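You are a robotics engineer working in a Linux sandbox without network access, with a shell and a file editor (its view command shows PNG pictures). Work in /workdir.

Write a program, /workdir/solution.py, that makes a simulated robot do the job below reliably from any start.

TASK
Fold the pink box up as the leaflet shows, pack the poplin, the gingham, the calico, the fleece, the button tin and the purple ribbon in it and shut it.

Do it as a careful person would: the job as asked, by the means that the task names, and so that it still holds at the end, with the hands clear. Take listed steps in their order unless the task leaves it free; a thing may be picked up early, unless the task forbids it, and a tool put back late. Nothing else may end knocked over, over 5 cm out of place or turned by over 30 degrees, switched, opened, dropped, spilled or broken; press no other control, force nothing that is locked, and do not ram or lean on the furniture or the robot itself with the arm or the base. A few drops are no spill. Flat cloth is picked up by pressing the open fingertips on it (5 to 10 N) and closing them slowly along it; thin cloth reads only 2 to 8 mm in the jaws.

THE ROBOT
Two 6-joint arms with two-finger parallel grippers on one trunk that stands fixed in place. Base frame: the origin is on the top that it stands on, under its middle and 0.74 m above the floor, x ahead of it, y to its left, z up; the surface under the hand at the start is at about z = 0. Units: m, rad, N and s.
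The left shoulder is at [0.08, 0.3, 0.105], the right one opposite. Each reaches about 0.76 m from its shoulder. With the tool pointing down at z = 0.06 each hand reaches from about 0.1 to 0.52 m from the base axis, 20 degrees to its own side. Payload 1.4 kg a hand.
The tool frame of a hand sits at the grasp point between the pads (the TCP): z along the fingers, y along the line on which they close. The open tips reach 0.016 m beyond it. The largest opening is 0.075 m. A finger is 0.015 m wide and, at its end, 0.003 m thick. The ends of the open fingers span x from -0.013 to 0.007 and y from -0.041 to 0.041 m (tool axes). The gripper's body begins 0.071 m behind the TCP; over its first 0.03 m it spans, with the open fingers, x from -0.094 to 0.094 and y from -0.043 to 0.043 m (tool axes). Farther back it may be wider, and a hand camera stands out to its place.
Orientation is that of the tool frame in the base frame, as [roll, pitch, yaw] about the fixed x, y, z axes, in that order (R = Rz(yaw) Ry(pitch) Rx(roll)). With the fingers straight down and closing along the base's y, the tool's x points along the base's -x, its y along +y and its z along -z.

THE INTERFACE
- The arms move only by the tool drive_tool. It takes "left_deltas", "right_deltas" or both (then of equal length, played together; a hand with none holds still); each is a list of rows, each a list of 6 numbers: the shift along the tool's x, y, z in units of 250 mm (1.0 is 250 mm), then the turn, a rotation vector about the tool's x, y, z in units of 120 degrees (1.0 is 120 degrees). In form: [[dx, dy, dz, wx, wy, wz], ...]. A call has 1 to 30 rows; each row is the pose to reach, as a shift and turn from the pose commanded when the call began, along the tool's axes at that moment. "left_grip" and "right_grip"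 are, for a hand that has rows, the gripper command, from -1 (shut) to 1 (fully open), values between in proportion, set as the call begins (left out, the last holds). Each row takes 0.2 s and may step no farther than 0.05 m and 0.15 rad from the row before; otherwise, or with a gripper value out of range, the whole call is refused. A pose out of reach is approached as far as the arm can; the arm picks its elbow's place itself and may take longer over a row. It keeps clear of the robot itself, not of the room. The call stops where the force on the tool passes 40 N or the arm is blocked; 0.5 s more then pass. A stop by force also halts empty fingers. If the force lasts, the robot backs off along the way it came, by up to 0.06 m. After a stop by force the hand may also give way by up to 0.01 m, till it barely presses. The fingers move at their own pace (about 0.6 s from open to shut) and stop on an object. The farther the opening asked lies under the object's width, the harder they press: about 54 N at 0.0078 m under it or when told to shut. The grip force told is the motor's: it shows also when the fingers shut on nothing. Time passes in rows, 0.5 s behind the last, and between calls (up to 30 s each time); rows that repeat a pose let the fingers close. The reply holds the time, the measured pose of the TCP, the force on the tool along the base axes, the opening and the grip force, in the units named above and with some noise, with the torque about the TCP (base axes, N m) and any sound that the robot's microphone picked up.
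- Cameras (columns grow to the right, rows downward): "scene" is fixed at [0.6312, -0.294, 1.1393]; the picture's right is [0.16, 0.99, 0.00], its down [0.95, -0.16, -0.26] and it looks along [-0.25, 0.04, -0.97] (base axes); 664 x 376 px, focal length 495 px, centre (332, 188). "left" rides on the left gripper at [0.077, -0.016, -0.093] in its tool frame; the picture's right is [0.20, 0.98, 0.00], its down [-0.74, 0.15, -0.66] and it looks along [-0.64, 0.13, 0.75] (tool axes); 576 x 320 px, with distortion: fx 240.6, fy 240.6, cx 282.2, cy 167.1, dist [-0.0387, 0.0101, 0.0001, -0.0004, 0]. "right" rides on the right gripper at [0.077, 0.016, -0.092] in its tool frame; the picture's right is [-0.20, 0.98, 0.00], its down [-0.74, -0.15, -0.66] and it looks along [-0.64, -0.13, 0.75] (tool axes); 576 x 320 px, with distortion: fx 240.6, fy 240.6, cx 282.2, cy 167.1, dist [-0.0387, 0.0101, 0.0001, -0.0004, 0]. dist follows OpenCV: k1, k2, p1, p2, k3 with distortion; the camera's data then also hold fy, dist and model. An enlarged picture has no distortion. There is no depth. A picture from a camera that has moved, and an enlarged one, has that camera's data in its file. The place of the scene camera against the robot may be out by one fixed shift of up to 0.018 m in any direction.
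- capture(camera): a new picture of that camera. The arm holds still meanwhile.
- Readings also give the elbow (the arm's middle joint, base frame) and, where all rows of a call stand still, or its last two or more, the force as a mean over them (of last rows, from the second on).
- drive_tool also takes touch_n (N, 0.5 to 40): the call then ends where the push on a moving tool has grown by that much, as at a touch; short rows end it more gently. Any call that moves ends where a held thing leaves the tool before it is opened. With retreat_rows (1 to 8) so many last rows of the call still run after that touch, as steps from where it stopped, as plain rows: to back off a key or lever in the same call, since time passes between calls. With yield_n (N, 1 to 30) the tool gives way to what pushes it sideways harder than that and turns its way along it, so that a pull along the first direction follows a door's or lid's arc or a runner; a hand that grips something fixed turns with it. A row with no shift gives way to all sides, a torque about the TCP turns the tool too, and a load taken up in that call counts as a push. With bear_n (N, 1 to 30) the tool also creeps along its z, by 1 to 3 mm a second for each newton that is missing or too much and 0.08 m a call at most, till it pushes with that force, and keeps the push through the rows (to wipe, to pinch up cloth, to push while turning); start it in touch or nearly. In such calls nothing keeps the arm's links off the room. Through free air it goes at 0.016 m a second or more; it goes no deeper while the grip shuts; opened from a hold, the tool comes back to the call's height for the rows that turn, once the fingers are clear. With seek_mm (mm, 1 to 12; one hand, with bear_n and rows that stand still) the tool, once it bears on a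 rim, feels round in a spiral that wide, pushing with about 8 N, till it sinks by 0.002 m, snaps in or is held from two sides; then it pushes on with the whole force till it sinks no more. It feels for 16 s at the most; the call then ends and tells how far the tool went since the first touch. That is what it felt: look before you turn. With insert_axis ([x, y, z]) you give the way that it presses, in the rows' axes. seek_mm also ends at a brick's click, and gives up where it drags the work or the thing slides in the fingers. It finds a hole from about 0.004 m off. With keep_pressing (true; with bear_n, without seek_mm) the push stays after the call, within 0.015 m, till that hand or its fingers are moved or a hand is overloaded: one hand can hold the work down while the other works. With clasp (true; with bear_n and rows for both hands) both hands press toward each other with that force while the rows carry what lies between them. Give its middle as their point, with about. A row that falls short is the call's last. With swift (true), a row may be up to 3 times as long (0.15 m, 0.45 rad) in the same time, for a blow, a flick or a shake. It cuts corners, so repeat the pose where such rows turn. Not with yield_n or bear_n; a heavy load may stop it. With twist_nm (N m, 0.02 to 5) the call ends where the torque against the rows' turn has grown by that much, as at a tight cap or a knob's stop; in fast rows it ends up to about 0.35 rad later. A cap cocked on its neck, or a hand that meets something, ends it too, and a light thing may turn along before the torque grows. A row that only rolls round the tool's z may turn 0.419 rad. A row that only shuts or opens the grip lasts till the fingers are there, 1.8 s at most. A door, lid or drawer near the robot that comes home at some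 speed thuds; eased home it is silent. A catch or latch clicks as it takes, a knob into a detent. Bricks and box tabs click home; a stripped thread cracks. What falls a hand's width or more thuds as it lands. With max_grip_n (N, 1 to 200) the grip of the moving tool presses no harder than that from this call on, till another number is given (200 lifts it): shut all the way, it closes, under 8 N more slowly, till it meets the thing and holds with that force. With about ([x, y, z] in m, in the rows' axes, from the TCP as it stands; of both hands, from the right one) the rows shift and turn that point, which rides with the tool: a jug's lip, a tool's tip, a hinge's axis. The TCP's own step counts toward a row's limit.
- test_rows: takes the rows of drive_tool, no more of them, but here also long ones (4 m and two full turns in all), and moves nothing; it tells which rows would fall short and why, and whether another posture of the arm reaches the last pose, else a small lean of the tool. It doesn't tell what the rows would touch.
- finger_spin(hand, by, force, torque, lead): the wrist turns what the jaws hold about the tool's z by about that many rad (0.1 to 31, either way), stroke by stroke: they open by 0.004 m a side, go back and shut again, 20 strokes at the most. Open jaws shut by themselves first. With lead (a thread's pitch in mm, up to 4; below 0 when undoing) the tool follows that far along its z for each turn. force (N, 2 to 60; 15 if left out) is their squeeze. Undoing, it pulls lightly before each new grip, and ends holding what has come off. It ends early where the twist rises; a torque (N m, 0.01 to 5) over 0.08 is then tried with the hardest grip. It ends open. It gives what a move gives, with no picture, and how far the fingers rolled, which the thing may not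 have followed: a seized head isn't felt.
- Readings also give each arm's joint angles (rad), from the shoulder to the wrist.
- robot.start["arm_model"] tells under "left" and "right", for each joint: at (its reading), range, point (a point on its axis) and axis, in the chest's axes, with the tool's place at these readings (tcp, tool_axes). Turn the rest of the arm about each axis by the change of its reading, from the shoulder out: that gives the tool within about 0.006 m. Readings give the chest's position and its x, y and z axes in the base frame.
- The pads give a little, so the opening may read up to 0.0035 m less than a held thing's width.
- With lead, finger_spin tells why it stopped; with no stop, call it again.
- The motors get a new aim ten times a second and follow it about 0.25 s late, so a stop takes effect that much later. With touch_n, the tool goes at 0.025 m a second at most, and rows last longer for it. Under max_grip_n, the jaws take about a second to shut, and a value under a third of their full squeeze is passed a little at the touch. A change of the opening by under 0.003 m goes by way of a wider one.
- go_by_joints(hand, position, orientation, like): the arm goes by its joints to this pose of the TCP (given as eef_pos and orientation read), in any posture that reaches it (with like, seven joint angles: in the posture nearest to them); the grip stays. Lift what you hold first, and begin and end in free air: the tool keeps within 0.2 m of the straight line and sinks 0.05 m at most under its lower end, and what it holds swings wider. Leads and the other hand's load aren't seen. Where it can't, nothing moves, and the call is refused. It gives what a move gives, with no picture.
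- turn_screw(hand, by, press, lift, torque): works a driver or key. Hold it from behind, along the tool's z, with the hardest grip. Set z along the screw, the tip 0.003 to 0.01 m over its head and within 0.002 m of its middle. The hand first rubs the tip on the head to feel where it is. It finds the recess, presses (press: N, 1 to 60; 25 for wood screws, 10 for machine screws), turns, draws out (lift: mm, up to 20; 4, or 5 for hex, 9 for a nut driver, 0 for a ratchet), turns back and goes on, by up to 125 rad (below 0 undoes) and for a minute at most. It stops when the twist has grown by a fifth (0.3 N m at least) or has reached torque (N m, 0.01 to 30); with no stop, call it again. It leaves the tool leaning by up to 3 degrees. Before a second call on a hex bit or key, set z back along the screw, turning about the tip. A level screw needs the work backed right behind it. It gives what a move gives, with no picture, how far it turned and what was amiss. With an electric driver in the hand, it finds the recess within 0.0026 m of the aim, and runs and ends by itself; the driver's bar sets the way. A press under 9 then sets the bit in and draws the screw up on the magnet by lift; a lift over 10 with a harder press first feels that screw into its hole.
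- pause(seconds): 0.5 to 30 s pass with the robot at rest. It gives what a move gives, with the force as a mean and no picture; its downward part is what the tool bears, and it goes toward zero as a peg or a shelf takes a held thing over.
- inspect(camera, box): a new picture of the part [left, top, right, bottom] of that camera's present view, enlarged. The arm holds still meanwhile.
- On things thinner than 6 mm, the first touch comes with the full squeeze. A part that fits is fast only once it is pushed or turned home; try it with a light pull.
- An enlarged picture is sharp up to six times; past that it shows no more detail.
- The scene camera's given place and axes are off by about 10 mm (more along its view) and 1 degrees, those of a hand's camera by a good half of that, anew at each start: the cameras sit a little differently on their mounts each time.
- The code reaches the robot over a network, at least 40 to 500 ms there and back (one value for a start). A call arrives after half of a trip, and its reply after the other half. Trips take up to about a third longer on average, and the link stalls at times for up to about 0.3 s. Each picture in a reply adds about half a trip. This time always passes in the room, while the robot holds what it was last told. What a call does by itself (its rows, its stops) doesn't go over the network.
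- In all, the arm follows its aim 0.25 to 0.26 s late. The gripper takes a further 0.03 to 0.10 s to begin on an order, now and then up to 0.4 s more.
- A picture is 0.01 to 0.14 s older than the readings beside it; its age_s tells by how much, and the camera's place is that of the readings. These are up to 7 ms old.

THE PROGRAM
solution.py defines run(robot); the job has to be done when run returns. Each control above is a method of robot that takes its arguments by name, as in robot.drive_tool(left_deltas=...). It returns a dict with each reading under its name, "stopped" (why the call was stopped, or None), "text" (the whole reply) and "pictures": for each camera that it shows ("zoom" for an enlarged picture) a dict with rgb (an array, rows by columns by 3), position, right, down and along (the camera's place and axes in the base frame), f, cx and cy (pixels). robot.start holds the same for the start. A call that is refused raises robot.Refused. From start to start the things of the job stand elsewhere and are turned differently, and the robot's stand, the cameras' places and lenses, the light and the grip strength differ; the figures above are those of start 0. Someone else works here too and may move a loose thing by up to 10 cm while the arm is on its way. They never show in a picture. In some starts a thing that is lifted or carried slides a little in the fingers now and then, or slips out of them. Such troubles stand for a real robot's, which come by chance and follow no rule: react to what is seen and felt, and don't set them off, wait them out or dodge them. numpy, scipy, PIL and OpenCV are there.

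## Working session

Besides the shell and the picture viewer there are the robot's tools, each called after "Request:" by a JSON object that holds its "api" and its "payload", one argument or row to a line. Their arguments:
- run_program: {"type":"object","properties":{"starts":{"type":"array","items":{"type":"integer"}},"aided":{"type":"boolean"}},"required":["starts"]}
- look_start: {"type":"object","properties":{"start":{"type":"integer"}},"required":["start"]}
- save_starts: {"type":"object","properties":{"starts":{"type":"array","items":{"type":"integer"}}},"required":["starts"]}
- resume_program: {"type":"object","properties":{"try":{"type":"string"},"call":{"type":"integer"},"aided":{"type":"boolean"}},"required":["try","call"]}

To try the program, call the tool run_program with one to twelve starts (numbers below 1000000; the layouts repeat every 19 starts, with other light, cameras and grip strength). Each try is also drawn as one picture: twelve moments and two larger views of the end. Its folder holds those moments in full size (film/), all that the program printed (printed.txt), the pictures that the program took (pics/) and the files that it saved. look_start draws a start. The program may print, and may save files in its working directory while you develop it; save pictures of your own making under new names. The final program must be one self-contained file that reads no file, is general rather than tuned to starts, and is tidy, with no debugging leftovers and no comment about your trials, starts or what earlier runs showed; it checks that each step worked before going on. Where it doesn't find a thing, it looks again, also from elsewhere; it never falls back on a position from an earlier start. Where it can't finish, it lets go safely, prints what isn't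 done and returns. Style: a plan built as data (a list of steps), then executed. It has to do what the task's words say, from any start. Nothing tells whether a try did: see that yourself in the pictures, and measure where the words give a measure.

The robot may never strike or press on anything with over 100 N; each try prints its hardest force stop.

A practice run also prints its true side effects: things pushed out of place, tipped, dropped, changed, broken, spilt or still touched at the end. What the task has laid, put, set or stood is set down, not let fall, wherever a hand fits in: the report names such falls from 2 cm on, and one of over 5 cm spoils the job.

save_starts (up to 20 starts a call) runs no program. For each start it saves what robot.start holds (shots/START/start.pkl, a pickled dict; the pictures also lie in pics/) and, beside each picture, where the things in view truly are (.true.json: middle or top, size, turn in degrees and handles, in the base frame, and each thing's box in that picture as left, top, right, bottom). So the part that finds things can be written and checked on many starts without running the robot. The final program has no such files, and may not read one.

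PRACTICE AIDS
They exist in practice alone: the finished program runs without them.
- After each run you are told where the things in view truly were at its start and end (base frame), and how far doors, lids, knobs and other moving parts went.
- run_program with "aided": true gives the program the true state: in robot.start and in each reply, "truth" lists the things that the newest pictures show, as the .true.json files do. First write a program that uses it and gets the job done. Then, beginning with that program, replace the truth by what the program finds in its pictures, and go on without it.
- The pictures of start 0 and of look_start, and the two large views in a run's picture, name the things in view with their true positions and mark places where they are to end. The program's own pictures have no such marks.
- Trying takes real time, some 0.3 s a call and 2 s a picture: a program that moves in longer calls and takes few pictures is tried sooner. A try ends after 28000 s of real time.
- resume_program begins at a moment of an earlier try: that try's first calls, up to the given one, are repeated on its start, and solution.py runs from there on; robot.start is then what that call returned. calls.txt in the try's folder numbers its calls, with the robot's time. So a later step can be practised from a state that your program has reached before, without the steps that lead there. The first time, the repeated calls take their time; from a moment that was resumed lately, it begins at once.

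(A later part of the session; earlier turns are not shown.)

```bash
cd /workdir && cat src/e_calibrate.py src/f_table.py src/g_folding.py
```

```text
# ---------------------------------------------------------------- finding the blank, calibrating the arms

MAP_CORNER, MAP_SIZE, MAP_CELL = vec(-0.25, -0.95), np.array([300, 400]), 4 * MM
FINGER_APEX = mm((6.4, 39.3, 15.5), (6.4, -39.3, 15.5))


def find_blank(scene):
    """The flat blank's pose in the scene camera's picture, and the share of it that shows."""
    evidence = scene.from_above(1.0 * scene.pink - 2.0 * scene.green, MAP_CORNER, MAP_SIZE, MAP_CELL)
    half, middle = 62, mm(0, 60, 0)
    best = (-np.inf, None)
    for yaw in range(0, 360, 2):
        shape = np.zeros((2 * half + 1,) * 2, np.float32)
        for panel in PANELS.values():
            corners = ((panel.outline - middle) @ rot(Z * yaw).T)[:, :2] / MAP_CELL + half
            cv2.fillPoly(shape, [np.int32(16 * corners)], 1, shift=4)
        _, score, _, cell = cv2.minMaxLoc(cv2.matchTemplate(evidence, shape / shape.sum(), cv2.TM_CCORR))
        if score > best[0]:
            best = (score, flat(*(MAP_CORNER + (vec(*cell) + half) * MAP_CELL), yaw) @ pose(-middle))
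    return best[1], best[0]


def calibration_poses(arm, T, count):
    """Safe and very different postures from which the hand's camera sees most of the flat blank."""
    rim = apply(T, np.vstack([panel.outline for panel in PANELS.values()]))
    postures = []
    for x, y, z, yaw, roll, lean in itertools.product(
            (0.27, 0.35, 0.43), rim[:, 1].mean() + vec(-0.16, -0.08, 0, 0.08, 0.16, 0.24), (0.09, 0.14),
            range(-175, 126, 25), (-40, -20, 0, 20, 40), (-40, -20, 0, 25)):
        P = pose((x, y, z), rot(Z * yaw) @ rot(-Y * lean) @ rot(X * roll) @ DOWN)
        local = apply(inv(P @ arm.mount), rim)
        u, v = (local[:, :2] / np.maximum(local[:, 2:], 1e-3)).T
        hull = apply(P, HAND_HULL)
        shown = np.mean((abs(u) < 1.1) & (v > -0.65) & (v < 0.3))
        if shown > 0.35 and (hull.min(0) > (0.19, -0.65, 0.055)).all() and arm.slack(P) > 0.08:
            postures.append((-shown, *arm.joints(P)))
    if len(postures) < count:
        raise Failed("the blank cannot be looked at from enough sides")
    postures = np.array(sorted(postures))[:8 * count, 1:]
    chosen = [postures[norm(postures - postures.mean(0)).argmax()]]
    while len(chosen) < count:
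        chosen.append(postures[norm(postures[:, None] - chosen).min(1).argmax()])
    tour = [arm.joints(arm.goal)]
    while chosen:
        tour.append(chosen.pop(norm(chosen - tour[-1]).argmin()))
    return [arm.true_pose(q) for q in tour[1:]]


def roughly_placed(pictures, T):
    """The blank's pose, shifted to where one hand's pictures agree with it best."""
    for size in (20, 7):
        T = max((pose(size * mm(a, b, 0)) @ T for a in range(-2, 3) for b in range(-2, 3)),
                key=lambda P: Box(P).agreement(pictures))
    return T


def camera_over_blank(picture, T):
    """The camera's pose in the flat blank's frame, and a matrix that weighs errors of that pose."""
    blank = Box(np.eye(4))
    guess = inv(T) @ picture.camera

    def agreement(camera):
        picture.camera = camera
        return blank.agreement([picture])

    for size in (3, 1):
        guess = max((guess @ pose(R=rot(size * vec(a, b, 0))) for a in range(-2, 3) for b in range(-2, 3)), key=agreement)
    picture.camera = guess
    for reach in (20, 14, 10, 6, 4, 4):
        found = blank.outline_matches(picture, reach)
        if len(found.points) < 70:
            return None
        local = apply(inv(picture.camera), found.points)
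        fit = least_squares(lambda x: (apply(inv(pose(x[:3] * MM, rot(x[3:]))), local) * found.planes).sum(1),
                            np.zeros(6), loss="cauchy", f_scale=reach / 5)
        picture.camera = picture.camera @ pose(fit.x[:3] * MM, rot(fit.x[3:]))
    if np.mean(abs(fit.fun) < 0.7) < 0.8:
        return None
    spread = 0.25 * np.linalg.inv(fit.jac.T @ fit.jac + 1e-6 * np.eye(6)) + np.diag([0.4 ** 2] * 3 + [0.12 ** 2] * 3)
    return picture.camera, np.linalg.cholesky(np.linalg.inv(spread)).T


def scene_camera(picture, T):
    """The scene camera's pose, corrected so that it sees the flat blank where the hands found it."""
    blank = Box(find_blank(picture)[0]).fitted([picture], {}, 5)[0]
    given = picture.camera = T @ inv(blank.T) @ picture.camera
    found = Box(T).outline_matches(picture, 4)
    moved = lambda x: pose(x[:3] * MM) @ turned(T[:3, 3], x[3:]) @ given
    misfit = lambda x: np.r_[(apply(inv(moved(x)), found.points) * found.planes).sum(1), x / vec(10, 10, 30, 1, 1, 1)]
    return moved(least_squares(misfit, np.zeros(6), loss="cauchy", f_scale=0.5).x)


def finger_apexes(pictures, mount):
    """The pixels of the two open fingertips, which stand still in all pictures of a hand's camera."""
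    light = np.exp(np.percentile([picture.light for picture in pictures], 70, axis=0))
    local = apply(inv(mount), FINGER_APEX)
    apexes = []
    for u, v in np.int32(pictures[0].centre + pictures[0].f * local[:, :2] / local[:, 2:]):
        patch = cv2.resize(light[v - 40:v + 50, u - 45:u + 45], None, fx=4, fy=4, interpolation=cv2.INTER_CUBIC)
        labels = cv2.connectedComponents(np.uint8(patch < (np.percentile(patch, 3) + np.median(patch)) / 2))[1]
        rows, columns = np.nonzero(labels == np.bincount(labels[labels > 0]).argmax())
        apexes.append(vec(u - 45, v - 40) + vec(columns[rows < rows.min() + 12].mean(), rows.min()) / 4 - 0.375)
    return np.array(apexes)


def fit_arm(arm, pictures, T):
    """Fit the arm's base, joint offsets and camera mount to its pictures of the flat blank, lying at T."""
    apexes = finger_apexes(pictures, arm.mount)
    rough = roughly_placed(pictures, T)
    sights = [(picture.joints + arm.sag(picture.joints), camera_over_blank(picture, rough)) for picture in pictures]
    sights = [(q, inv(T @ found[0]), found[1]) for q, found in sights if found]
    if len(sights) < 0.6 * len(pictures):
        raise Failed(f"the {arm.side} camera does not find the blank")
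    spread = vec(30, 30, 8, 0.5, 1.5, 3, 0.01, 0.7, 0.7, 3, 3, 3, 8, 8, 8, 0.5, 0.5, 0.5)

    def unpack(x):
        return (pose(x[:3] * MM) @ turned(T[:3, 3], x[3:6]), x[6:12] * DEG,
                pose(x[12:15] * MM) @ arm.mount @ pose(R=rot(x[15:])))

    def misfit(x):
        base, offset, mount = unpack(x)
        errors = [(weight, seen @ base @ arm.chain(q + offset)[2] @ mount) for q, seen, weight in sights]
        local = apply(inv(mount), FINGER_APEX)
        tips = pictures[0].centre + pictures[0].f * local[:, :2] / local[:, 2:] - apexes
        return np.concatenate([weight @ np.r_[E[:3, 3] / MM, rotvec(E[:3, :3])] for weight, E in errors]
                              + [tips.ravel() / 0.6, x / spread])

    fit = least_squares(misfit, np.zeros(18), x_scale=spread)
    fit = least_squares(misfit, fit.x, x_scale=spread, loss="cauchy", f_scale=2.5)
    if np.mean(abs(fit.fun) < 3) < 0.85:
        raise Failed(f"the {arm.side} camera's pictures of the blank disagree")
    arm.base, arm.offset, arm.mount = unpack(fit.x)
    arm.goal = arm.true_pose(arm.solve(arm.command))
    for picture in pictures:
        picture.camera = arm.true_pose(picture.joints) @ arm.mount
    return fit


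# ---------------------------------------------------------------- the table

def smoothed(mask, gaps, specks):
    """A mask without gaps and without specks narrower than so many cells."""
    return grow(~grow(~grow(mask, gaps), gaps + specks - 1), specks)


class Table:
    """Where the green mat has been seen bare, and where the table ends ahead of the robot."""

    def __init__(self, foot):
        steps = np.stack(np.meshgrid(*map(np.arange, MAP_SIZE)), -1)
        self.cells = np.dstack([MAP_CORNER + steps * MAP_CELL, np.zeros(steps.shape[:2])])
        self.foot = foot
        self.bare = norm((self.cells - foot) * LEVEL) < 0.11
        self.edge = self.clearance = None

    def update(self, pictures, box):
        under_box = np.zeros(self.bare.shape, np.uint8)
        for name, frame in box.frames().items():
            if name and frame[2, 2] > 0.99:
                corners = (apply(frame, PANELS[name].outline)[:, :2] - MAP_CORNER) / MAP_CELL
                cv2.fillPoly(under_box, [np.int32(16 * corners)], 1, shift=4)
        for picture in pictures:
            pixels, depth = picture.project(self.cells)
            steep = picture.camera[2, 3] > 0.4 * norm(self.cells - picture.camera[:3, 3])
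            seen = (depth > 0.05) & steep & picture.shows(pixels) & (sample(np.float32(picture.mat), pixels) > 0.5)
            self.bare |= smoothed(seen | grow(under_box, 3), 3, 13)
        bare = smoothed(self.bare, 7, 1)
        ahead = abs(self.cells[:, 0, 1] - self.foot[1]) < 0.25
        self.edge = self.edge or np.median((self.cells[..., 0] * bare)[ahead].max(1))
        free = bare | (self.cells[..., 0] > self.edge - 0.03)
        inside, outside = (cv2.distanceTransform(np.uint8(mask), cv2.DIST_L2, 5) for mask in (free, ~free))
        self.clearance = (inside - outside) * MAP_CELL

    def room_at(self, points):
        return sample(self.clearance, (points[..., :2] - MAP_CORNER) / MAP_CELL)

    def clearing(self, boxes, touches=()):
        """The least shift that keeps the boxes on the table and clear of other things, and the touches in reach."""
        shifts = mm(*itertools.product(range(-120, 121, 5), range(-200, 151, 5), [0]))
        crowding, trouble = np.zeros((2, len(shifts)))
        for box in boxes:
            rim = box.rim()
            crowding = np.maximum(crowding, 0.018 - self.room_at(rim[rim[:, 2] < 0.025][::2] + shifts[:, None]).min(1))
            trouble = np.maximum(trouble, (apply(box.T, BALANCE) + shifts)[:, 0] - (self.edge - 0.045))
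        for point in touches:
            near_foot = 0.23 - norm((point + shifts - self.foot) * LEVEL)
            trouble = np.max([trouble, near_foot, (point + shifts)[:, 0] - (self.edge - 0.05)], 0)
        return shifts[(norm(shifts * (3, 1, 0)) + 10 * crowding + 30 * trouble).argmin()]

    def clear_place(self, box):
        return pose(self.clearing([box])) @ box.T

    def way(self, box, goal, share=1):
        """Clear poses that lead the box to a goal, or that share of the way toward it."""
        return [box.T] + [self.clear_place(box.at(between(box.T, goal, t))) for t in np.linspace(0, share, 7)[1:]]


# ---------------------------------------------------------------- ways to move and fold the box
# Each planner yields the ways in which a hand could do a thing, the most wanted first.

FLOOR_SPOTS = mm((0, 50, 3), (0, -10, 3), (-50, 20, 3))
WING_SPOTS = mm((-112, 184, 3), (112, 184, 3))
ROLLED = {"front wall": 90, "wall top": 85, "inner wall": 95}
UNROLLED = {"front wall": 52, "wall top": 56, "inner wall": 61}     # how the wall springs back if it does not lock
LEANS = (0, 5, -5, 10, -10, 15, -15, 20, -20, 25, -25, 30, -30, 35, -35, 40, -40)


@dataclass
class Pinch:
    """Come with open jaws, shut them at work[0], do the work, dwell, come back, let go and leave."""
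    approach: list
    work: list
    back: list
    retreat: list
    result: Box
    gap: float = 24
    dwell: float = 0

    def __iter__(self):
        return iter(self.approach + self.work + self.back)


@dataclass
class Strokes:
    """Poses that a hand takes one by one, each with an opening of the jaws."""
    steps: list

    def __iter__(self):
        return (T for T, _ in self.steps)


def ease(arm, way):
    return min(arm.slack(T) for T in way)


def easiest(arm, ways, enough=0.08):
    """The first way that the arm follows with ease, or else the one that suits it best."""
    best, most = None, 0.01
    for way in ways:
        slack = ease(arm, way)
        if slack > enough:
            return way
        if slack > most:
            best, most = way, slack
    if best is None:
        raise Failed(f"the work is out of the {arm.side} arm's reach")
    return best


def set_by(angle):
    """Where a crease comes to rest after it has been bent to an angle."""
    return 0.7 * (angle - 24)


def moved_along(box, T, *shift):
    return pose(box.T[:3, :3] @ mm(*shift)) @ T


def on_panel(box, name, along, depth, lean, flip):
    """The hand with a panel between its pads, the tips depth mm from the crease and along mm along it."""
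    panel = PANELS[name]
    R = axes_along(-panel.way, flip * panel.axis) @ rot(-Y * lean)
    return box.frames()[name] @ tip_at(panel.crease + (along * panel.axis + depth * panel.way) * MM, R)


def on_ear(box, name, height, lean, flip):
    """The hand from above with an upright ear between its pads, the tips height mm over the floor."""
    ear = PANELS[name]
    side = PANELS[ear.parent]
    R = axes_along(-side.way - ear.way * np.tan(lean * DEG), -flip * ear.way)
    return box.frames()[name] @ tip_at(vec(side.crease[0], *ear.crease[1:]) + (side.way * height + ear.way * 37) * MM, R)


def swivel(box, spot, angle):
    """The flat blank's way as a spot of it is dragged round: friction makes it turn about a point beyond its middle."""
    lever = (spot - BALANCE) * LEVEL
    pivot = BALANCE - lever * (0.125 / norm(lever)) ** 2
    return [box.T @ turned(pivot, Z * a) for a in np.linspace(0, angle, 6)]


def slides(arm, way, spots, spins, force=8):
    """Press the open fingertips on a spot of the flat blank, and lead it along a way."""
    for spot, spin, lean in itertools.product(spots, spins, (0, 8)):
        poses = [T @ tip_at(spot, rot(Z * spin) @ DOWN @ rot(-Y * lean)) for T in way]
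        poses = [between(poses[0], T, 1.2) for T in poses]      # the card trails behind the fingertips
        pulls = [0.45 * unit(B[:3, 3] - A[:3, 3]) for A, B in zip(poses, poses[1:])]
        yield ([raised(poses[0], 40), poses[0], arm.pressing(poses[0], -Z * force)]
               + [arm.pressing(T, (pull - Z) * force) for T, pull in zip(poses, pulls[:1] + pulls)]
               + [poses[-1], raised(poses[-1], 40)])


def side_lifts(arm, box, name, top=118):
    """Fork a flat side where it hangs over the table's edge, and bend it up."""
    s = PANELS[name].axis[1]
    for lean in range(10, 50, 2):
        def at(angle, depth, lift=1):
            return raised(on_panel(box.changed({name: angle}), name, -40 * s, depth, lean, s), lift)

        yield Pinch([at(40, 28, 30), at(40, 28, 0), at(40, 3, 0)], [at(a, 15) for a in np.linspace(40, top, 9)],
                    [at(a, 15) for a in np.linspace(top, 70, 5)], [at(70, 55)],
                    box.changed({name: set_by(top)}), gap=OPEN, dwell=3)


def carries(arm, box, way):
    """Take the box by a side wall, and lead it along a way just above the table."""
    for lean, name, flip in itertools.product(LEANS, ("left side", "right side"), (1, -1)):
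        held = box.changed({name: min(box.angles[name], 86)})

        def at(T, depth=16):
            return on_panel(held.at(T), name, 0, depth, lean, flip)

        yield Pinch([at(way[0], 60), at(way[0])], [at(way[0])] + [raised(at(T), 5) for T in way],
                    [at(way[-1])], [at(way[-1], 60)], box.at(way[-1]), gap=30)


def side_folds(arm, box, name, top=152):
    """Fold a raised side far over, so that it springs back upright, with its ears a little splayed."""
    start = box.angles[name]
    result = box.changed({name: 88, **{ear: -16 for ear, panel in PANELS.items() if panel.parent == name}})
    for lean in LEANS:
        def at(angle, depth=19):
            return on_panel(box.changed({name: angle}), name, 0, depth, lean, PANELS[name].axis[1])

        yield Pinch([at(start, 55), at(start)], [arm.pressing(at(a), -Z) for a in np.linspace(start, top, 10)],
                    [at(a) for a in np.linspace(top, 92, 6)], [at(92, 55)], result, gap=30, dwell=15)


def ear_folds(arm, box, name, top=150):
    """Turn an ear far in, with its end of the box lifted off the wall that lies under it."""
    start, side = box.angles[name], PANELS[name].parent
    for lean, flip in ((0, 1), (15, -1), (10, -1), (0, -1), (10, 1), (-10, 1)):
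        def at(angle, height=15):
            return on_ear(box.changed({name: angle, side: 87}), name, height, lean, flip)

        lift = box.tipped(name, -3).T @ inv(box.T)
        yield Pinch([at(start, 55), at(start)], [at(start)] + [lift @ at(a) for a in np.linspace(start, top, 13)],
                    [at(a) for a in np.linspace(top, 93, 7)[1:]], [at(93, 55)], box.changed({name: 89}), dwell=10)


def front_wall_bends(arm, box, top=62):
    """Tip the box over its flat front wall, which then stands off the table."""
    def at(angle, height=12):
        held = box.changed({"left front ear": 90, "left side": 88}).tipped("front wall", angle)
        return on_ear(held, "left front ear", height, 10, -1)

    yield Pinch([at(0, 55), at(0)], [arm.pressing(at(a), -Z * min(3, a / 8)) for a in (0, 5, 25, 45, top)],
                [at(a) for a in (40, 25, 10, 0)], [at(0, 55)], box.changed({"front wall": set_by(top)}), dwell=12)


def front_wall_folds(arm, box, top=91):
    start = box.angles["front wall"]

    def at(angle, depth=27):
        return on_panel(box.changed({"front wall": angle}), "front wall", 0, depth, 10, -1)

    steep = at(max(start + 2, 29))[:3, :3]
    approach = [tip_at(apply(at(*place), TIP), steep) for place in ((start, 105), (start, 50), (start + 2, 27))]
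    yield Pinch(approach, approach[-1:] + [arm.pressing(at(a), -Z * 1.5) for a in np.linspace(max(start, 40), top, 5)],
                [at(a) for a in (80, 65, 52)], [at(52, 105)], box.changed({"front wall": set_by(top)}), dwell=20)


def wall_top_folds(arm, box, top=84):
    wall, start = box.angles["front wall"], box.angles["wall top"]

    def at(wall, angle, depth=2):
        return on_panel(box.changed({"front wall": wall, "wall top": angle}), "wall top", 0, depth, 10, -1)

    work = [arm.pressing(at(62, a), -Z * 3) for a in np.linspace(start, top, 4)[1:]]
    yield Pinch([at(wall, start, 60), at(wall, start)], [at(wall, start)] + work, [at(wall, top / 2)],
                [at(wall, top / 2, 60)], box.changed({"wall top": set_by(top)}), dwell=1)


def rolls(arm, box):
    """With the jaws astride the front wall, one finger pushes its end down into the tray and draws it near."""
    def hand(angle):
        return on_panel(box.changed({"front wall": angle}), "front wall", 0, 0, 5, -1)[:3, :3]

    def push(wall, top, inner, slant, force, place, finger):
        frame = box.changed({"front wall": wall, "wall top": top, "inner wall": inner}).frames()["inner wall"]
        return arm.pressing(tip_at(apply(frame, place), hand(slant), finger), -Z * force, finger), 50

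    def draw(y, z, gap, force):
        return arm.pressing(tip_at(apply(box.T, mm(0, y, z)), hand(90), mm(0, -gap / 2, 16)), -Z * force), gap

    wall, top, inner = (box.angles[name] for name in ROLLED)
    end, face = mm(0, -154, 0), mm(0, -144, 0)
    back, heel, tip = mm(0, -31, 6), mm(0, -28, 16), mm(0, -25, 16)
    over = [push(*row) for row in (
        (wall, top, 0, 130, 2, end, back), (wall - 2, 56, 3, 130, 3.5, end, back), (58, 68, 5, 130, 4.5, end, back),
        (78, 66, 5, 130, 4.5, end, back), (92, 66, 5, 120, 4.5, face, heel), (92, 76, 8, 110, 5, face, heel),
        (90, 90, 10, 95, 6, face, tip), (90, 90, 25, 90, 7, face, tip))]
    near = [draw(*row) for row in ((-40, 20, 38, 7), (-44, 17, 31, 7), (-50, 13, 23, 7), (-50, 9, 23, 10), (-50, 10, 23, 0))]
    yield Strokes([(raised(over[0][0], 22), 50)] + over + near)


def presses(arm, point, force, jaws):
    """Come from above, and push down on a point with the fingertips, the jaws' line along a direction."""
    for lean, flip in itertools.product(LEANS, (1, -1)):
        T = tip_at(point, axes_along(-Z, flip * np.cross(jaws, Z)) @ rot(Y * lean), mm(-3, 0, 16))
        yield [raised(T, 30), arm.pressing(T, -Z * 2), arm.pressing(T, -Z * force), T, raised(T, 30)]


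def back_wall_bends(arm, box, top=78):
    """Tip the tray over the flat back wall, which then stands off the table with the lid."""
    for flip in (-1, 1):
        def at(angle, depth=15):
            return on_panel(box.changed({"right side": 86}).tipped("back wall", angle), "right side", -20, depth, 15 * flip, flip)

        yield Pinch([at(0, 55), at(0)], [arm.pressing(at(a), -Z * min(2, a / 10)) for a in np.linspace(0, top, 14)],
                    [at(a) for a in np.linspace(top, 0, 14)], [at(0, 55)],
                    box.changed({"back wall": set_by(top)}), gap=30, dwell=10)


def lid_edge_folds(arm, box, name, top, dwell):
    """Fold the flap, with the lid laid on the table for it, or a wing, where it is."""
    start, end = box.angles[name], set_by(top) + 2
    hand, lowered = (start, box.lid_angle) if name == "flap" else (max(start, 33), 0)
    for lean, flip in itertools.product(LEANS, (1, -1)):
        def at(angle, t=0, depth=19):
            return on_panel(box.changed({name: angle}).tipped("back wall", lowered * min(t, 1)), name, 0, depth, lean, flip)

        grasp = at(hand, 0, 19 - 31.5 * (1 - np.cos((hand - start) * DEG)))
        yield Pinch([at(hand, 0, 55), grasp], [grasp] + [at(hand + (top - hand) * t, 1.3 * t) for t in np.linspace(0, 1, 10)],
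                    [at(top + (end - top) * min(1, 1.3 * t), 1 - t) for t in np.linspace(0, 1, 6)], [at(end, 0, 55)],
                    box.changed({name: set_by(top)}), gap=42, dwell=dwell)
```

```bash
cd /workdir && cat src/j_job.py src/k_plan.py
```

```text
# ---------------------------------------------------------------- the job

SURE, LIKELY = 0.65, 0.45       # shares of the box's outline that the pictures confirm
ALIKE, FAINTLY = 0.4, 0.25      # how much like itself a thing has to look: anywhere, and where it is expected


def viewpoints(arm, target, above=80):
    """Poses from which the hand's camera looks at a point, from different sides."""
    for back, spin in itertools.product((0.1, 0.17, 0.04), (0, 45, -45, 90, -90)):
        R = arm.facing(target, 5, spin)
        T = arm.within_reach(pose(target * LEVEL + back * unit(R[:, 0] * LEVEL) + Z * max(125, above + 16) * MM, R))
        if arm.slack(T) > 0.03 and apply(T, HAND_HULL)[:, 0].min() > min(0.16, target[0] - 0.07):
            yield T


class Job:
    """The steps of the work. Each looks at what is there, can be tried again, and checks its effect."""

    def __init__(self, robot):
        self.body = Body(robot)
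        self.left, self.right = self.body.arms
        self.table = Table(self.right.foot)
        self.things = things_to_pack()
        self.box = None
        self.before = None      # the box as it was when it was last seen
        self.doubt = {}         # by how many degrees the creases that were worked since then may be off

    # ---- getting about

    @property
    def headroom(self):
        """The height (mm) above which a hand is clear of the box, however its creases have come to rest."""
        if not self.box:
            return 50
        boxes = [self.box.changed({name: self.box.angles[name] + k * spread for name, spread in self.doubt.items()})
                 for k in (-2, -1, 0, 1)]
        return max(25, *(box.rim()[:, 2].max() / MM for box in boxes + [self.before])) + 25

    def other(self, arm):
        return self.left if arm is self.right else self.right

    def travel(self, arm, T, **options):
        self.body.travel(arm, T, self.headroom, **options)

    def park(self, arm):
        if not arm.parked:
            self.body.travel(arm, arm.parking, max(self.headroom, 90))

    def let_go(self):
        """Open the jaws a little, and draw the hands straight back."""
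        for arm in self.body.arms:
            if not arm.parked and apply(arm.goal, TIP)[2] < self.headroom * MM:
                self.body.relax(arm)
                self.body.move(arm, [arm.now], gap=min(OPEN, arm.gap + 20), rest=3, max_grip_n=200)
                self.body.move(arm, [arm.within_reach(raised(arm.goal @ pose(mm(0, 0, -45)), 5))], step=15)

    def withdraw(self):
        self.let_go()
        for arm in self.body.arms:
            self.park(arm)

    def recover(self):
        self.let_go()
        if self.box:
            self.doubt = {name: 25 for name in self.doubt}
            self.look()

    # ---- looking

    def calibrate(self):
        """Find the flat blank, and fit the arms and the cameras to what the hands see of it."""
        body = self.body
        for arm in body.arms:
            self.park(arm)
        before = body.picture()
        T = find_blank(before)[0]
        first = Box(T).fitted([before], {}, 5)[0]
        seen = []
        for arm, count in ((self.right, 12), (self.left, 9)):
            pictures = []
            for P in calibration_poses(arm, T, count):
                self.travel(arm, P, gap=OPEN)
                pictures.append(body.picture(arm))
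            self.park(arm)
            scene = body.picture()
            if apart(first.T, first.fitted([scene], {}, 20)[0].T)[0] > 3 * MM:
                raise Failed("the blank has been moved")
            if arm is self.right:
                T = roughly_placed(pictures, T)
            fit_arm(arm, pictures, T)
            seen += pictures
        body.scene_camera = scene.camera = before.camera = scene_camera(scene, T)
        self.box = self.before = Box(T)
        self.travel(self.right, next(viewpoints(self.right, vec(0.52, -0.4, 0))))
        self.table.update(seen + [scene, body.picture(), body.picture(self.right)], self.box)

    def look(self):
        """Find the box again, and how far the creases that are in doubt are folded."""
        arm = self.right
        self.park(self.left)
        if self.box.angles["back wall"] > 10:
            self.doubt = {"back wall": 4, **self.doubt}
        for T in itertools.islice(viewpoints(arm, self.box.T[:3, 3], self.headroom), 3):
            self.travel(arm, T, gap=OPEN)
            pictures = [self.body.picture(), self.body.picture(arm)]
            box, share = self.box.fitted(pictures, self.doubt, 20)
            if share < SURE:
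                guesses = [self.box, self.before, self.box.searched(pictures), self.before.searched(pictures)]
                box, share = max((guess.fitted(pictures, self.doubt, 20) for guess in guesses), key=lambda fit: fit[1])
            if share >= LIKELY:
                self.box, self.before, self.doubt = box, box, {}
                return
        raise Failed("the box is not to be seen as it should be")

    def check_box(self, picture):
        """Make sure that the box has stayed where it was while a hand was on its way."""
        box, share = self.box.fitted([self.body.picture(), picture], {}, 15)
        shift, turn = apart(box.T, self.box.T)
        if shift > 7 * MM or turn > 3 or share < LIKELY / 2:
            raise Failed("the box has moved")

    def come_to_box(self, arm, T, gap):
        self.travel(arm, T, gap=gap)
        self.check_box(self.body.picture(arm))

    def expect(self, name, least, most=105):
        if not least <= self.box.angles[name] <= most:
            raise Failed(f"the {name} stands at {self.box.angles[name]:.0f} degrees")

    # ---- moving the box

    def slide(self, way, spots=FLOOR_SPOTS, spins=range(-90, 270, 45)):
        arm = self.right
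        poses = easiest(arm, slides(arm, way, spots, spins))
        self.come_to_box(arm, poses[0], OPEN)
        self.body.move(arm, poses[:-2], step=15, turn=5, rest=1)
        self.body.move(arm, poses[-2:])
        self.park(arm)
        self.box = self.box.at(find_blank(self.body.picture())[0])
        self.look()

    def turn_blank(self, angle):
        """Turn the flat blank by one of its wings, or first shift it to where there is room for that."""
        def room_needed(spot):
            way = swivel(self.box, spot, angle)
            return self.table.clearing(map(Box, way), [apply(T, spot) for T in way])

        spot = min(WING_SPOTS, key=lambda spot: norm(room_needed(spot)))
        if norm(room_needed(spot)) > 0.012:
            self.slide(self.table.way(self.box, pose(room_needed(spot)) @ self.box.T))
        else:
            self.slide(swivel(self.box, spot, angle), [spot], (0, 180))

    def slide_to_edge(self):
        """Slide the flat blank till its front half hangs over the table's edge."""
        goal = self.table.clear_place(self.box.at(flat(self.table.edge, -0.33, 90)))
        for _ in range(16):
            miss, turn = (goal - self.box.T)[:3, 3], wrap(90 - yaw_of(self.box.T))
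            if abs(turn) > (7 if norm(miss) < 0.06 else 4):
                self.turn_blank(np.clip(turn, -40, 40))
            elif abs(miss[0]) > 0.008 or abs(miss[1]) > 0.025:
                self.slide(self.table.way(self.box, pose(miss) @ self.box.T))
            else:
                return
        raise Failed("the blank does not follow the fingertips")

    def pinch(self, arm, plan):
        body = self.body
        self.come_to_box(arm, plan.approach[0], plan.gap)
        body.move(arm, plan.approach[1:], step=15, rest=1)
        body.move(arm, plan.work[:1], gap=0, rest=4)
        if not 0.8 < arm.gap < 5:
            raise Failed("the jaws have missed the card")
        self.doubt = {name: 15 for name, angle in plan.result.angles.items() if angle != self.box.angles[name]}
        body.move(arm, plan.work[1:], step=25, turn=6, rest=1)
        if plan.dwell:
            body.wait(plan.dwell)
        if arm.gap < 0.8:
            raise Failed("the card has slipped from the jaws")
        self.box = plan.result
        body.move(arm, plan.back, step=25, rest=1)
        body.grip(arm, 22)
        body.move(arm, [arm.within_reach(T) for T in plan.retreat])

    def bring(self, station):
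        """Carry the box to where the arms can do the next thing, unless it lies about there."""
        for _ in range(4):
            goal = self.table.clear_place(self.box.at(flat(*station)))
            shift, turn = apart(self.box.T, goal)
            if shift < 0.02 and turn < 6:
                return
            way = self.table.way(self.box, goal, share=1 / (turn // 72 + 1))
            self.pinch(self.right, easiest(self.right, carries(self.right, self.box, way)))
            self.look()
        raise Failed("the box does not go where it is carried")

    # ---- folding

    def fold(self, name, least, planner, *arguments):
        """Fold a crease so far that it comes to rest at the least angle or more."""
        arm = self.left if name == "left wing" else self.right
        if self.box.angles[name] < least:
            plan = easiest(arm, planner(arm, self.box, *arguments))
            self.park(self.other(arm))
            self.pinch(arm, plan)
            self.look()
        self.expect(name, least)

    def follow(self, arm, strokes, step):
        self.come_to_box(arm, *strokes[0])
        for T, gap in strokes[1:]:
            self.body.brush(arm, T, gap, step=step, turn=4, rest=1)

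    def roll(self):
        """Roll the front wall over the ears, and squeeze it till its tabs have dropped into their slots."""
        arm, body = self.right, self.body
        rolled = self.box.changed({**ROLLED, **dict.fromkeys(("left side", "right side", "left front ear", "right front ear"), 90)})
        self.follow(arm, easiest(arm, rolls(arm, self.box)).steps, step=8)
        self.box, self.before, self.doubt = rolled, rolled.changed(UNROLLED), {"front wall": 10}
        for _ in range(3):
            body.brush(arm, arm.now, 0, rest=8)
            thickness = arm.gap
            body.grip(arm, 14)
        if not 6 < thickness < 11:
            raise Failed("the front wall does not lie round the ears")
        body.grip(arm, 22)
        body.move(arm, [raised(arm.goal, 50)], step=15)
        self.look()
        self.expect("front wall", 78)

    def seat_wall(self):
        """Press the rolled wall down till its top lies level."""
        arm, body = self.right, self.body
        above, *down, touch, clear = easiest(arm, presses(arm, apply(self.box.T, mm(0, -66, 42)), 22, self.box.T[:3, 0]))
        self.come_to_box(arm, above, OPEN)
        body.settle(arm, above)
        body.move(arm, down, step=6, rest=1)
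        body.wait(6)
        borne = abs(arm.lag(touch)[2]) < 10
        body.move(arm, [touch, clear], step=10)
        if not borne:
            raise Failed("the fingertips have missed the front wall")
        self.look()

    # ---- packing

    def bearing(self, thing, picture, point):
        """The height of what a thing lies on: the box's floor or a cloth in it, the bare mat, or else the board."""
        local = apply(inv(self.box.T), point) / MM
        if (abs(local[:2]) < (100, 70)).all():
            under = [other.slot for other in self.things if other.slot and not other.round and other is not thing]
            return max([3] + [z + 16 for x, _, z in under if abs(x - local[0]) < 25]) * MM
        pixels = picture.project(np.array([point * LEVEL + rot(Z * a) @ mm(48, 0, 0) for a in range(0, 360, 10)]))[0]
        mat, lit = (sample(np.float32(mask), pixels).sum() for mask in (picture.mat, picture.rgb.max(2) > 100))
        return 0 if mat > 0.65 * lit else BOARD

    def sight(self, thing, picture, middle, reach, least=FAINTLY):
        """Note where a thing lies, if the picture shows it within reach of a point."""
        T, likeness = thing.seen_in(picture, middle, reach)
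        if likeness > least / 2:
            T, likeness = thing.seen_in(picture, vec(*T[:2, 3], self.bearing(thing, picture, T[:3, 3])), 0.025)
        thing.found = likeness > least
        if thing.found:
            thing.T = T

    def views_of(self, point, first, count):
        """Pictures of a point on the table, taken by a hand from different sides."""
        arm = self.left if point[1] > -0.05 else self.right
        for T in itertools.islice(viewpoints(arm, point, self.headroom), first, first + count):
            self.park(self.other(arm))
            self.travel(arm, T, gap=OPEN)
            yield self.body.picture(arm)

    def find_things(self):
        """Look for the things whose place isn't known: where they were last, from above, then all over the table."""
        def search(last):
            for picture in [] if last is None else self.views_of(last[:3, 3], 0, 3):
                yield picture, vec(*last[:2, 3], BOARD), 0.11, FAINTLY
            for arm in self.body.arms:
                self.park(arm)
            yield self.body.picture(), vec(0.32, 0, BOARD), (0.22, 0.4), ALIKE
            for view, y, x in itertools.product((0, 1, 2), (0.12, 0.25, 0, -0.15), (0.36, 0.24)):
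                for picture in self.views_of(vec(x, y, 0), view, 1):
                    yield picture, vec(x, y, BOARD), 0.15, FAINTLY if view == 2 else ALIKE

        views = search(next((thing.T for thing in self.things if not thing.found), None))
        while missing := [thing for thing in self.things if not thing.found]:
            view = next(views, None)
            if not view:
                raise Failed(f"the {missing[0].name} is nowhere to be seen")
            for thing in missing:
                self.sight(thing, *view)

    def ways_to_take(self, arm, thing, goal):
        rim = self.box.rim()
        others = np.vstack([other.rim() for other in self.things if other.name != thing.name])
        return transfers(arm, thing, goal, rim[rim[:, 2] > 0.03], others)

    def carrier(self, thing, goal):
        """The arm that takes a thing to a goal with the least lean of its hand, and that lean: 90 if neither can."""
        leans = [(arm, next((abs(way.lean) for way in self.ways_to_take(arm, thing, goal) if ease(arm, way) > 0.08), 90))
                 for arm in (self.right, self.left)]
        return min(leans, key=lambda pair: pair[1])

    def in_box(self, slot):
        return self.box.T @ pose(mm(*slot), rot(Z * 90))

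    def pick(self, arm, thing, goal):
        """Take hold of a thing where the hand's own camera sees it from right above."""
        body, expected = self.body, thing.T
        self.park(self.other(arm))
        self.travel(arm, easiest(arm, self.ways_to_take(arm, thing, goal)).carry[0], gap=OPEN)
        self.sight(thing, body.picture(arm), expected[:3, 3], 0.11)
        if not thing.found or apart(expected, thing.T)[0] > 0.03:
            raise Failed(f"the {thing.name} is not where it was seen")
        plan = easiest(arm, self.ways_to_take(arm, thing, goal))
        self.travel(arm, plan.carry[0], gap=plan.gap, rest=1)
        body.settle(arm, plan.carry[0])
        thing.found = False
        body.move(arm, [plan.grasp], step=12, rest=1)
        if arm.lag(plan.grasp)[2] > 10:
            raise Failed(f"the fingers do not get down beside the {thing.name}")
        body.settle(arm, plan.grasp, 3, tries=1)
        body.grip(arm, 0, max_grip_n=25)
        if not 36 < arm.gap < 48:
            raise Failed(f"the jaws have missed the {thing.name}")
        return plan

    def set_down(self, arm, T, above):
        self.body.move(arm, [T], step=10, rest=1)
        self.body.grip(arm, 51, max_grip_n=200)
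        self.body.move(arm, [above], step=15)

    def transfer(self, arm, thing, goal):
        body = self.body
        plan = self.pick(arm, thing, goal)
        over, in_hand = plan.carry[-1], inv(plan.place) @ goal
        try:
            body.move(arm, plan.carry[:1], step=15, rest=1)
            body.move(arm, plan.carry[1:], step=25, rest=1)
            body.settle(arm, over, 2)
            picture = body.picture(arm)
            self.check_box(picture)
            held = (arm.now @ in_hand)[:3, 3]
            T, likeness = thing.seen_in(picture, held, 0.025)
            back = pose((held - T[:3, 3]) * (likeness > FAINTLY and norm(held - T[:3, 3]) > 5 * MM))
            body.move(arm, [back @ over])
            self.set_down(arm, back @ plan.place, over)
        except Slipped:
            thing.T = arm.now @ in_hand
            raise
        except Failed:
            body.move(arm, [raised(arm.goal, (over - arm.goal)[2, 3] / MM), plan.carry[0]], step=25, rest=1)
            self.set_down(arm, plan.grasp, plan.carry[0])
            raise
        thing.T = goal
        body.grip(arm, OPEN)
        self.sight(thing, body.picture(arm), goal[:3, 3], 0.06)
        self.find_things()
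        if apart(goal, thing.T)[0] > 0.012:
            raise Failed(f"the {thing.name} does not lie where it was put")

    def pass_on(self, thing, goal):
        """Put a thing on the bare mat, at a place from which a hand can take it on to a goal."""
        places = [flat(x, y, yaw) for x in np.arange(0.2, 0.42, 0.04) for y in np.arange(-0.1, 0.2, 0.04) for yaw in (0, 60, 120)]
        for place in sorted(places, key=lambda place: apart(place, goal)[0]):
            others = np.vstack([self.box.rim()] + [other.T[:3, 3] for other in self.things])
            if min(self.table.room_at(place[None, :3, 3])[0] + 0.025, norm((others - place[:3, 3]) * LEVEL).min()) > 0.07:
                arm, lean = self.carrier(thing, place)
                if lean < 90 and self.carrier(replace(thing, T=place), goal)[1] < 30:
                    return self.transfer(arm, thing, place)
        raise Failed(f"the {thing.name} is out of reach")

    def pack(self, name):
        thing = next(thing for thing in self.things if thing.name == name)
        self.find_things()
        lean = functools.cache(lambda i, slot: self.carrier(self.things[i], self.in_box(slot))[1])
        rest = range(self.things.index(thing), len(self.things))
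        slot = min(layouts(self.things), key=lambda slots: sum(lean(i, slots[i]) ** 2 for i in rest))[rest[0]]
        goal = self.in_box(slot)
        if lean(rest[0], slot) == 90:
            self.pass_on(thing, goal)
        self.transfer(self.carrier(thing, goal)[0], thing, goal)
        thing.T, thing.slot = goal, slot

    # ---- shutting the lid

    def swing_lid(self, cage):
        """The left hand holds the tray down while the right one brings the lid over it."""
        body, left, right = self.body, self.left, self.right
        swing, hold = easiest(right, swings(right, self.box, cage), 0.06), easiest(left, holds(left, self.box), 0.06)
        self.come_to_box(right, swing[0], OPEN)
        self.come_to_box(left, hold[0], 50)
        body.move(left, hold[1:], step=12, rest=1)
        self.doubt = {"back wall": 12, "lid": 20, "left wing": 15, "right wing": 15}
        body.move(right, swing[1:], step=12, rest=1)
        body.move(left, [hold[1], hold[0], moved_along(self.box, hold[0], -130, 0, 10)], step=15)

    def tuck_wings(self):
        """With the jaws astride the lid's side edges, the hands press the wings in and lower the lid."""
        body, left = self.body, self.left
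        if self.box.lid_angle > 135:
            return
        self.doubt = {"back wall": 8, "lid": 3, "left wing": 8, "right wing": 8}
        self.look()
        cage = [easiest(arm, cages(arm, self.box), 0.06) for arm in body.arms]
        self.swing_lid(cage[1])
        above, *down = cage[0].approach
        body.move(left, left.swing_to(left.goal, moved_along(self.box, above, -80, 0, 0)) + [above], gap=OPEN, step=20)
        body.settle(left, above)
        body.move(left, down, step=10)
        for row, aims in zip(zip(cage[0].squeeze, cage[1].squeeze), zip(cage[0].aims, cage[1].aims)):
            body.move_together(body.arms, [row], step=5, turn=2, rest=1)
            for arm, T in zip(body.arms, aims):
                arm.correct(T, 0.5)
        body.move_together(body.arms, zip(cage[0].lowering, cage[1].lowering), step=5, turn=2, rest=1)
        body.move_together(body.arms, zip(cage[0].retreat, cage[1].retreat), step=10)
        self.box = self.box.changed({"back wall": 88, "lid": 65, "left wing": 87, "right wing": 87})
        self.look()
        self.expect("lid", 135 - self.box.angles["back wall"])

    def shut(self):
        """Draw the flap in behind the front wall, and press the lid home."""
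        arm, body = self.right, self.body
        self.tuck_wings()
        *tuck, (pressed, _), (home, _), (above, _) = easiest(arm, flap_tucks(arm, self.box)).steps
        self.doubt = {"back wall": 5, "lid": 12}
        self.follow(arm, tuck, step=5)
        if arm.lag(home)[2] > 8:
            raise Failed("the lid does not go down")
        body.move(arm, [pressed], step=6, rest=1)
        body.wait(20)
        body.move(arm, [home, above], step=10)
        self.box = self.box.changed(dict.fromkeys(("back wall", "lid", "flap"), 90))
        self.look()
        self.expect("back wall", 84)
        self.expect("lid", 176 - self.box.angles["back wall"], 180)


# ---------------------------------------------------------------- the plan

# Where the box has to lie for the arms to reach their work: x, y and its turn.
AT_EDGE = "half over the table's edge"
FOR_SIDES = (0.41, -0.33, 90)
FOR_FRONT = (0.35, -0.39, 185)
FOR_BACK_EARS = (0.38, -0.33, 150)
FOR_BACK_WALL = (0.421, -0.308, 138)
BETWEEN_ARMS = (0.31, -0.17, 268)

# What is to be done, where the box lies for it, the step that does it, and that step's arguments.
PLAN = [
    ("find the blank", None, Job.calibrate),
    ("lift the left side", AT_EDGE, Job.fold, "left side", 45, side_lifts, "left side"),
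    ("lift the right side", AT_EDGE, Job.fold, "right side", 45, side_lifts, "right side"),
    ("fold the left side up", FOR_SIDES, Job.fold, "left side", 80, side_folds, "left side"),
    ("fold the right side up", FOR_SIDES, Job.fold, "right side", 80, side_folds, "right side"),
    ("turn the right front ear in", FOR_FRONT, Job.fold, "right front ear", 75, ear_folds, "right front ear"),
    ("turn the left front ear in", FOR_FRONT, Job.fold, "left front ear", 75, ear_folds, "left front ear"),
    ("lift the front wall", FOR_FRONT, Job.fold, "front wall", 15, front_wall_bends),
    ("fold the front wall up", FOR_FRONT, Job.fold, "front wall", 38, front_wall_folds),
    ("bend the front wall over", FOR_FRONT, Job.fold, "wall top", 20, wall_top_folds),
    ("roll the front wall in", FOR_FRONT, Job.roll),
    ("press the front wall home", FOR_FRONT, Job.seat_wall),
    ("turn the right back ear in", FOR_BACK_EARS, Job.fold, "right back ear", 75, ear_folds, "right back ear"),
    ("turn the left back ear in", FOR_BACK_EARS, Job.fold, "left back ear", 75, ear_folds, "left back ear"),
    ("raise the back wall", FOR_BACK_WALL, Job.fold, "back wall", 28, back_wall_bends),
    ("fold the flap", FOR_BACK_WALL, Job.fold, "flap", 78, lid_edge_folds, "flap", 150, 15),
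    ("fold the right wing", BETWEEN_ARMS, Job.fold, "right wing", 38, lid_edge_folds, "right wing", 97, 1),
    ("fold the left wing", BETWEEN_ARMS, Job.fold, "left wing", 38, lid_edge_folds, "left wing", 97, 1),
    ("pack the poplin", BETWEEN_ARMS, Job.pack, "poplin"),
    ("pack the gingham", BETWEEN_ARMS, Job.pack, "gingham"),
    ("pack the calico", BETWEEN_ARMS, Job.pack, "calico"),
    ("pack the fleece", BETWEEN_ARMS, Job.pack, "fleece"),
    ("pack the button tin", BETWEEN_ARMS, Job.pack, "button tin"),
    ("pack the purple ribbon", BETWEEN_ARMS, Job.pack, "purple ribbon"),
    ("tuck the lid's wings in", BETWEEN_ARMS, Job.tuck_wings),
    ("shut the lid", None, Job.shut),
]
ATTEMPTS = 6


def carry_out(job, place, action, *arguments):
    """Do one step of the plan; after a failure, let go, look at what there is now and try again."""
    for attempt in range(ATTEMPTS):
        try:
            if attempt:
                job.recover()
            if place is AT_EDGE:
                job.slide_to_edge()
            elif place:
                job.bring(place)
            return action(job, *arguments)
        except Failed:
            if attempt == ATTEMPTS - 1:
                raise


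def run(robot):
    job = Job(robot)
    for number, (title, *step) in enumerate(PLAN):
        try:
            carry_out(job, *step)
        except Failed as failure:
            print(f"Could not {title}: {failure}.")
            print("Not done:", "; ".join(step[0] for step in PLAN[number:]))
            break
    else:
        print("The box is folded, packed and shut.")
    try:
        job.withdraw()
    except Failed as failure:
        print(f"The hands could not be parked: {failure}.")
```

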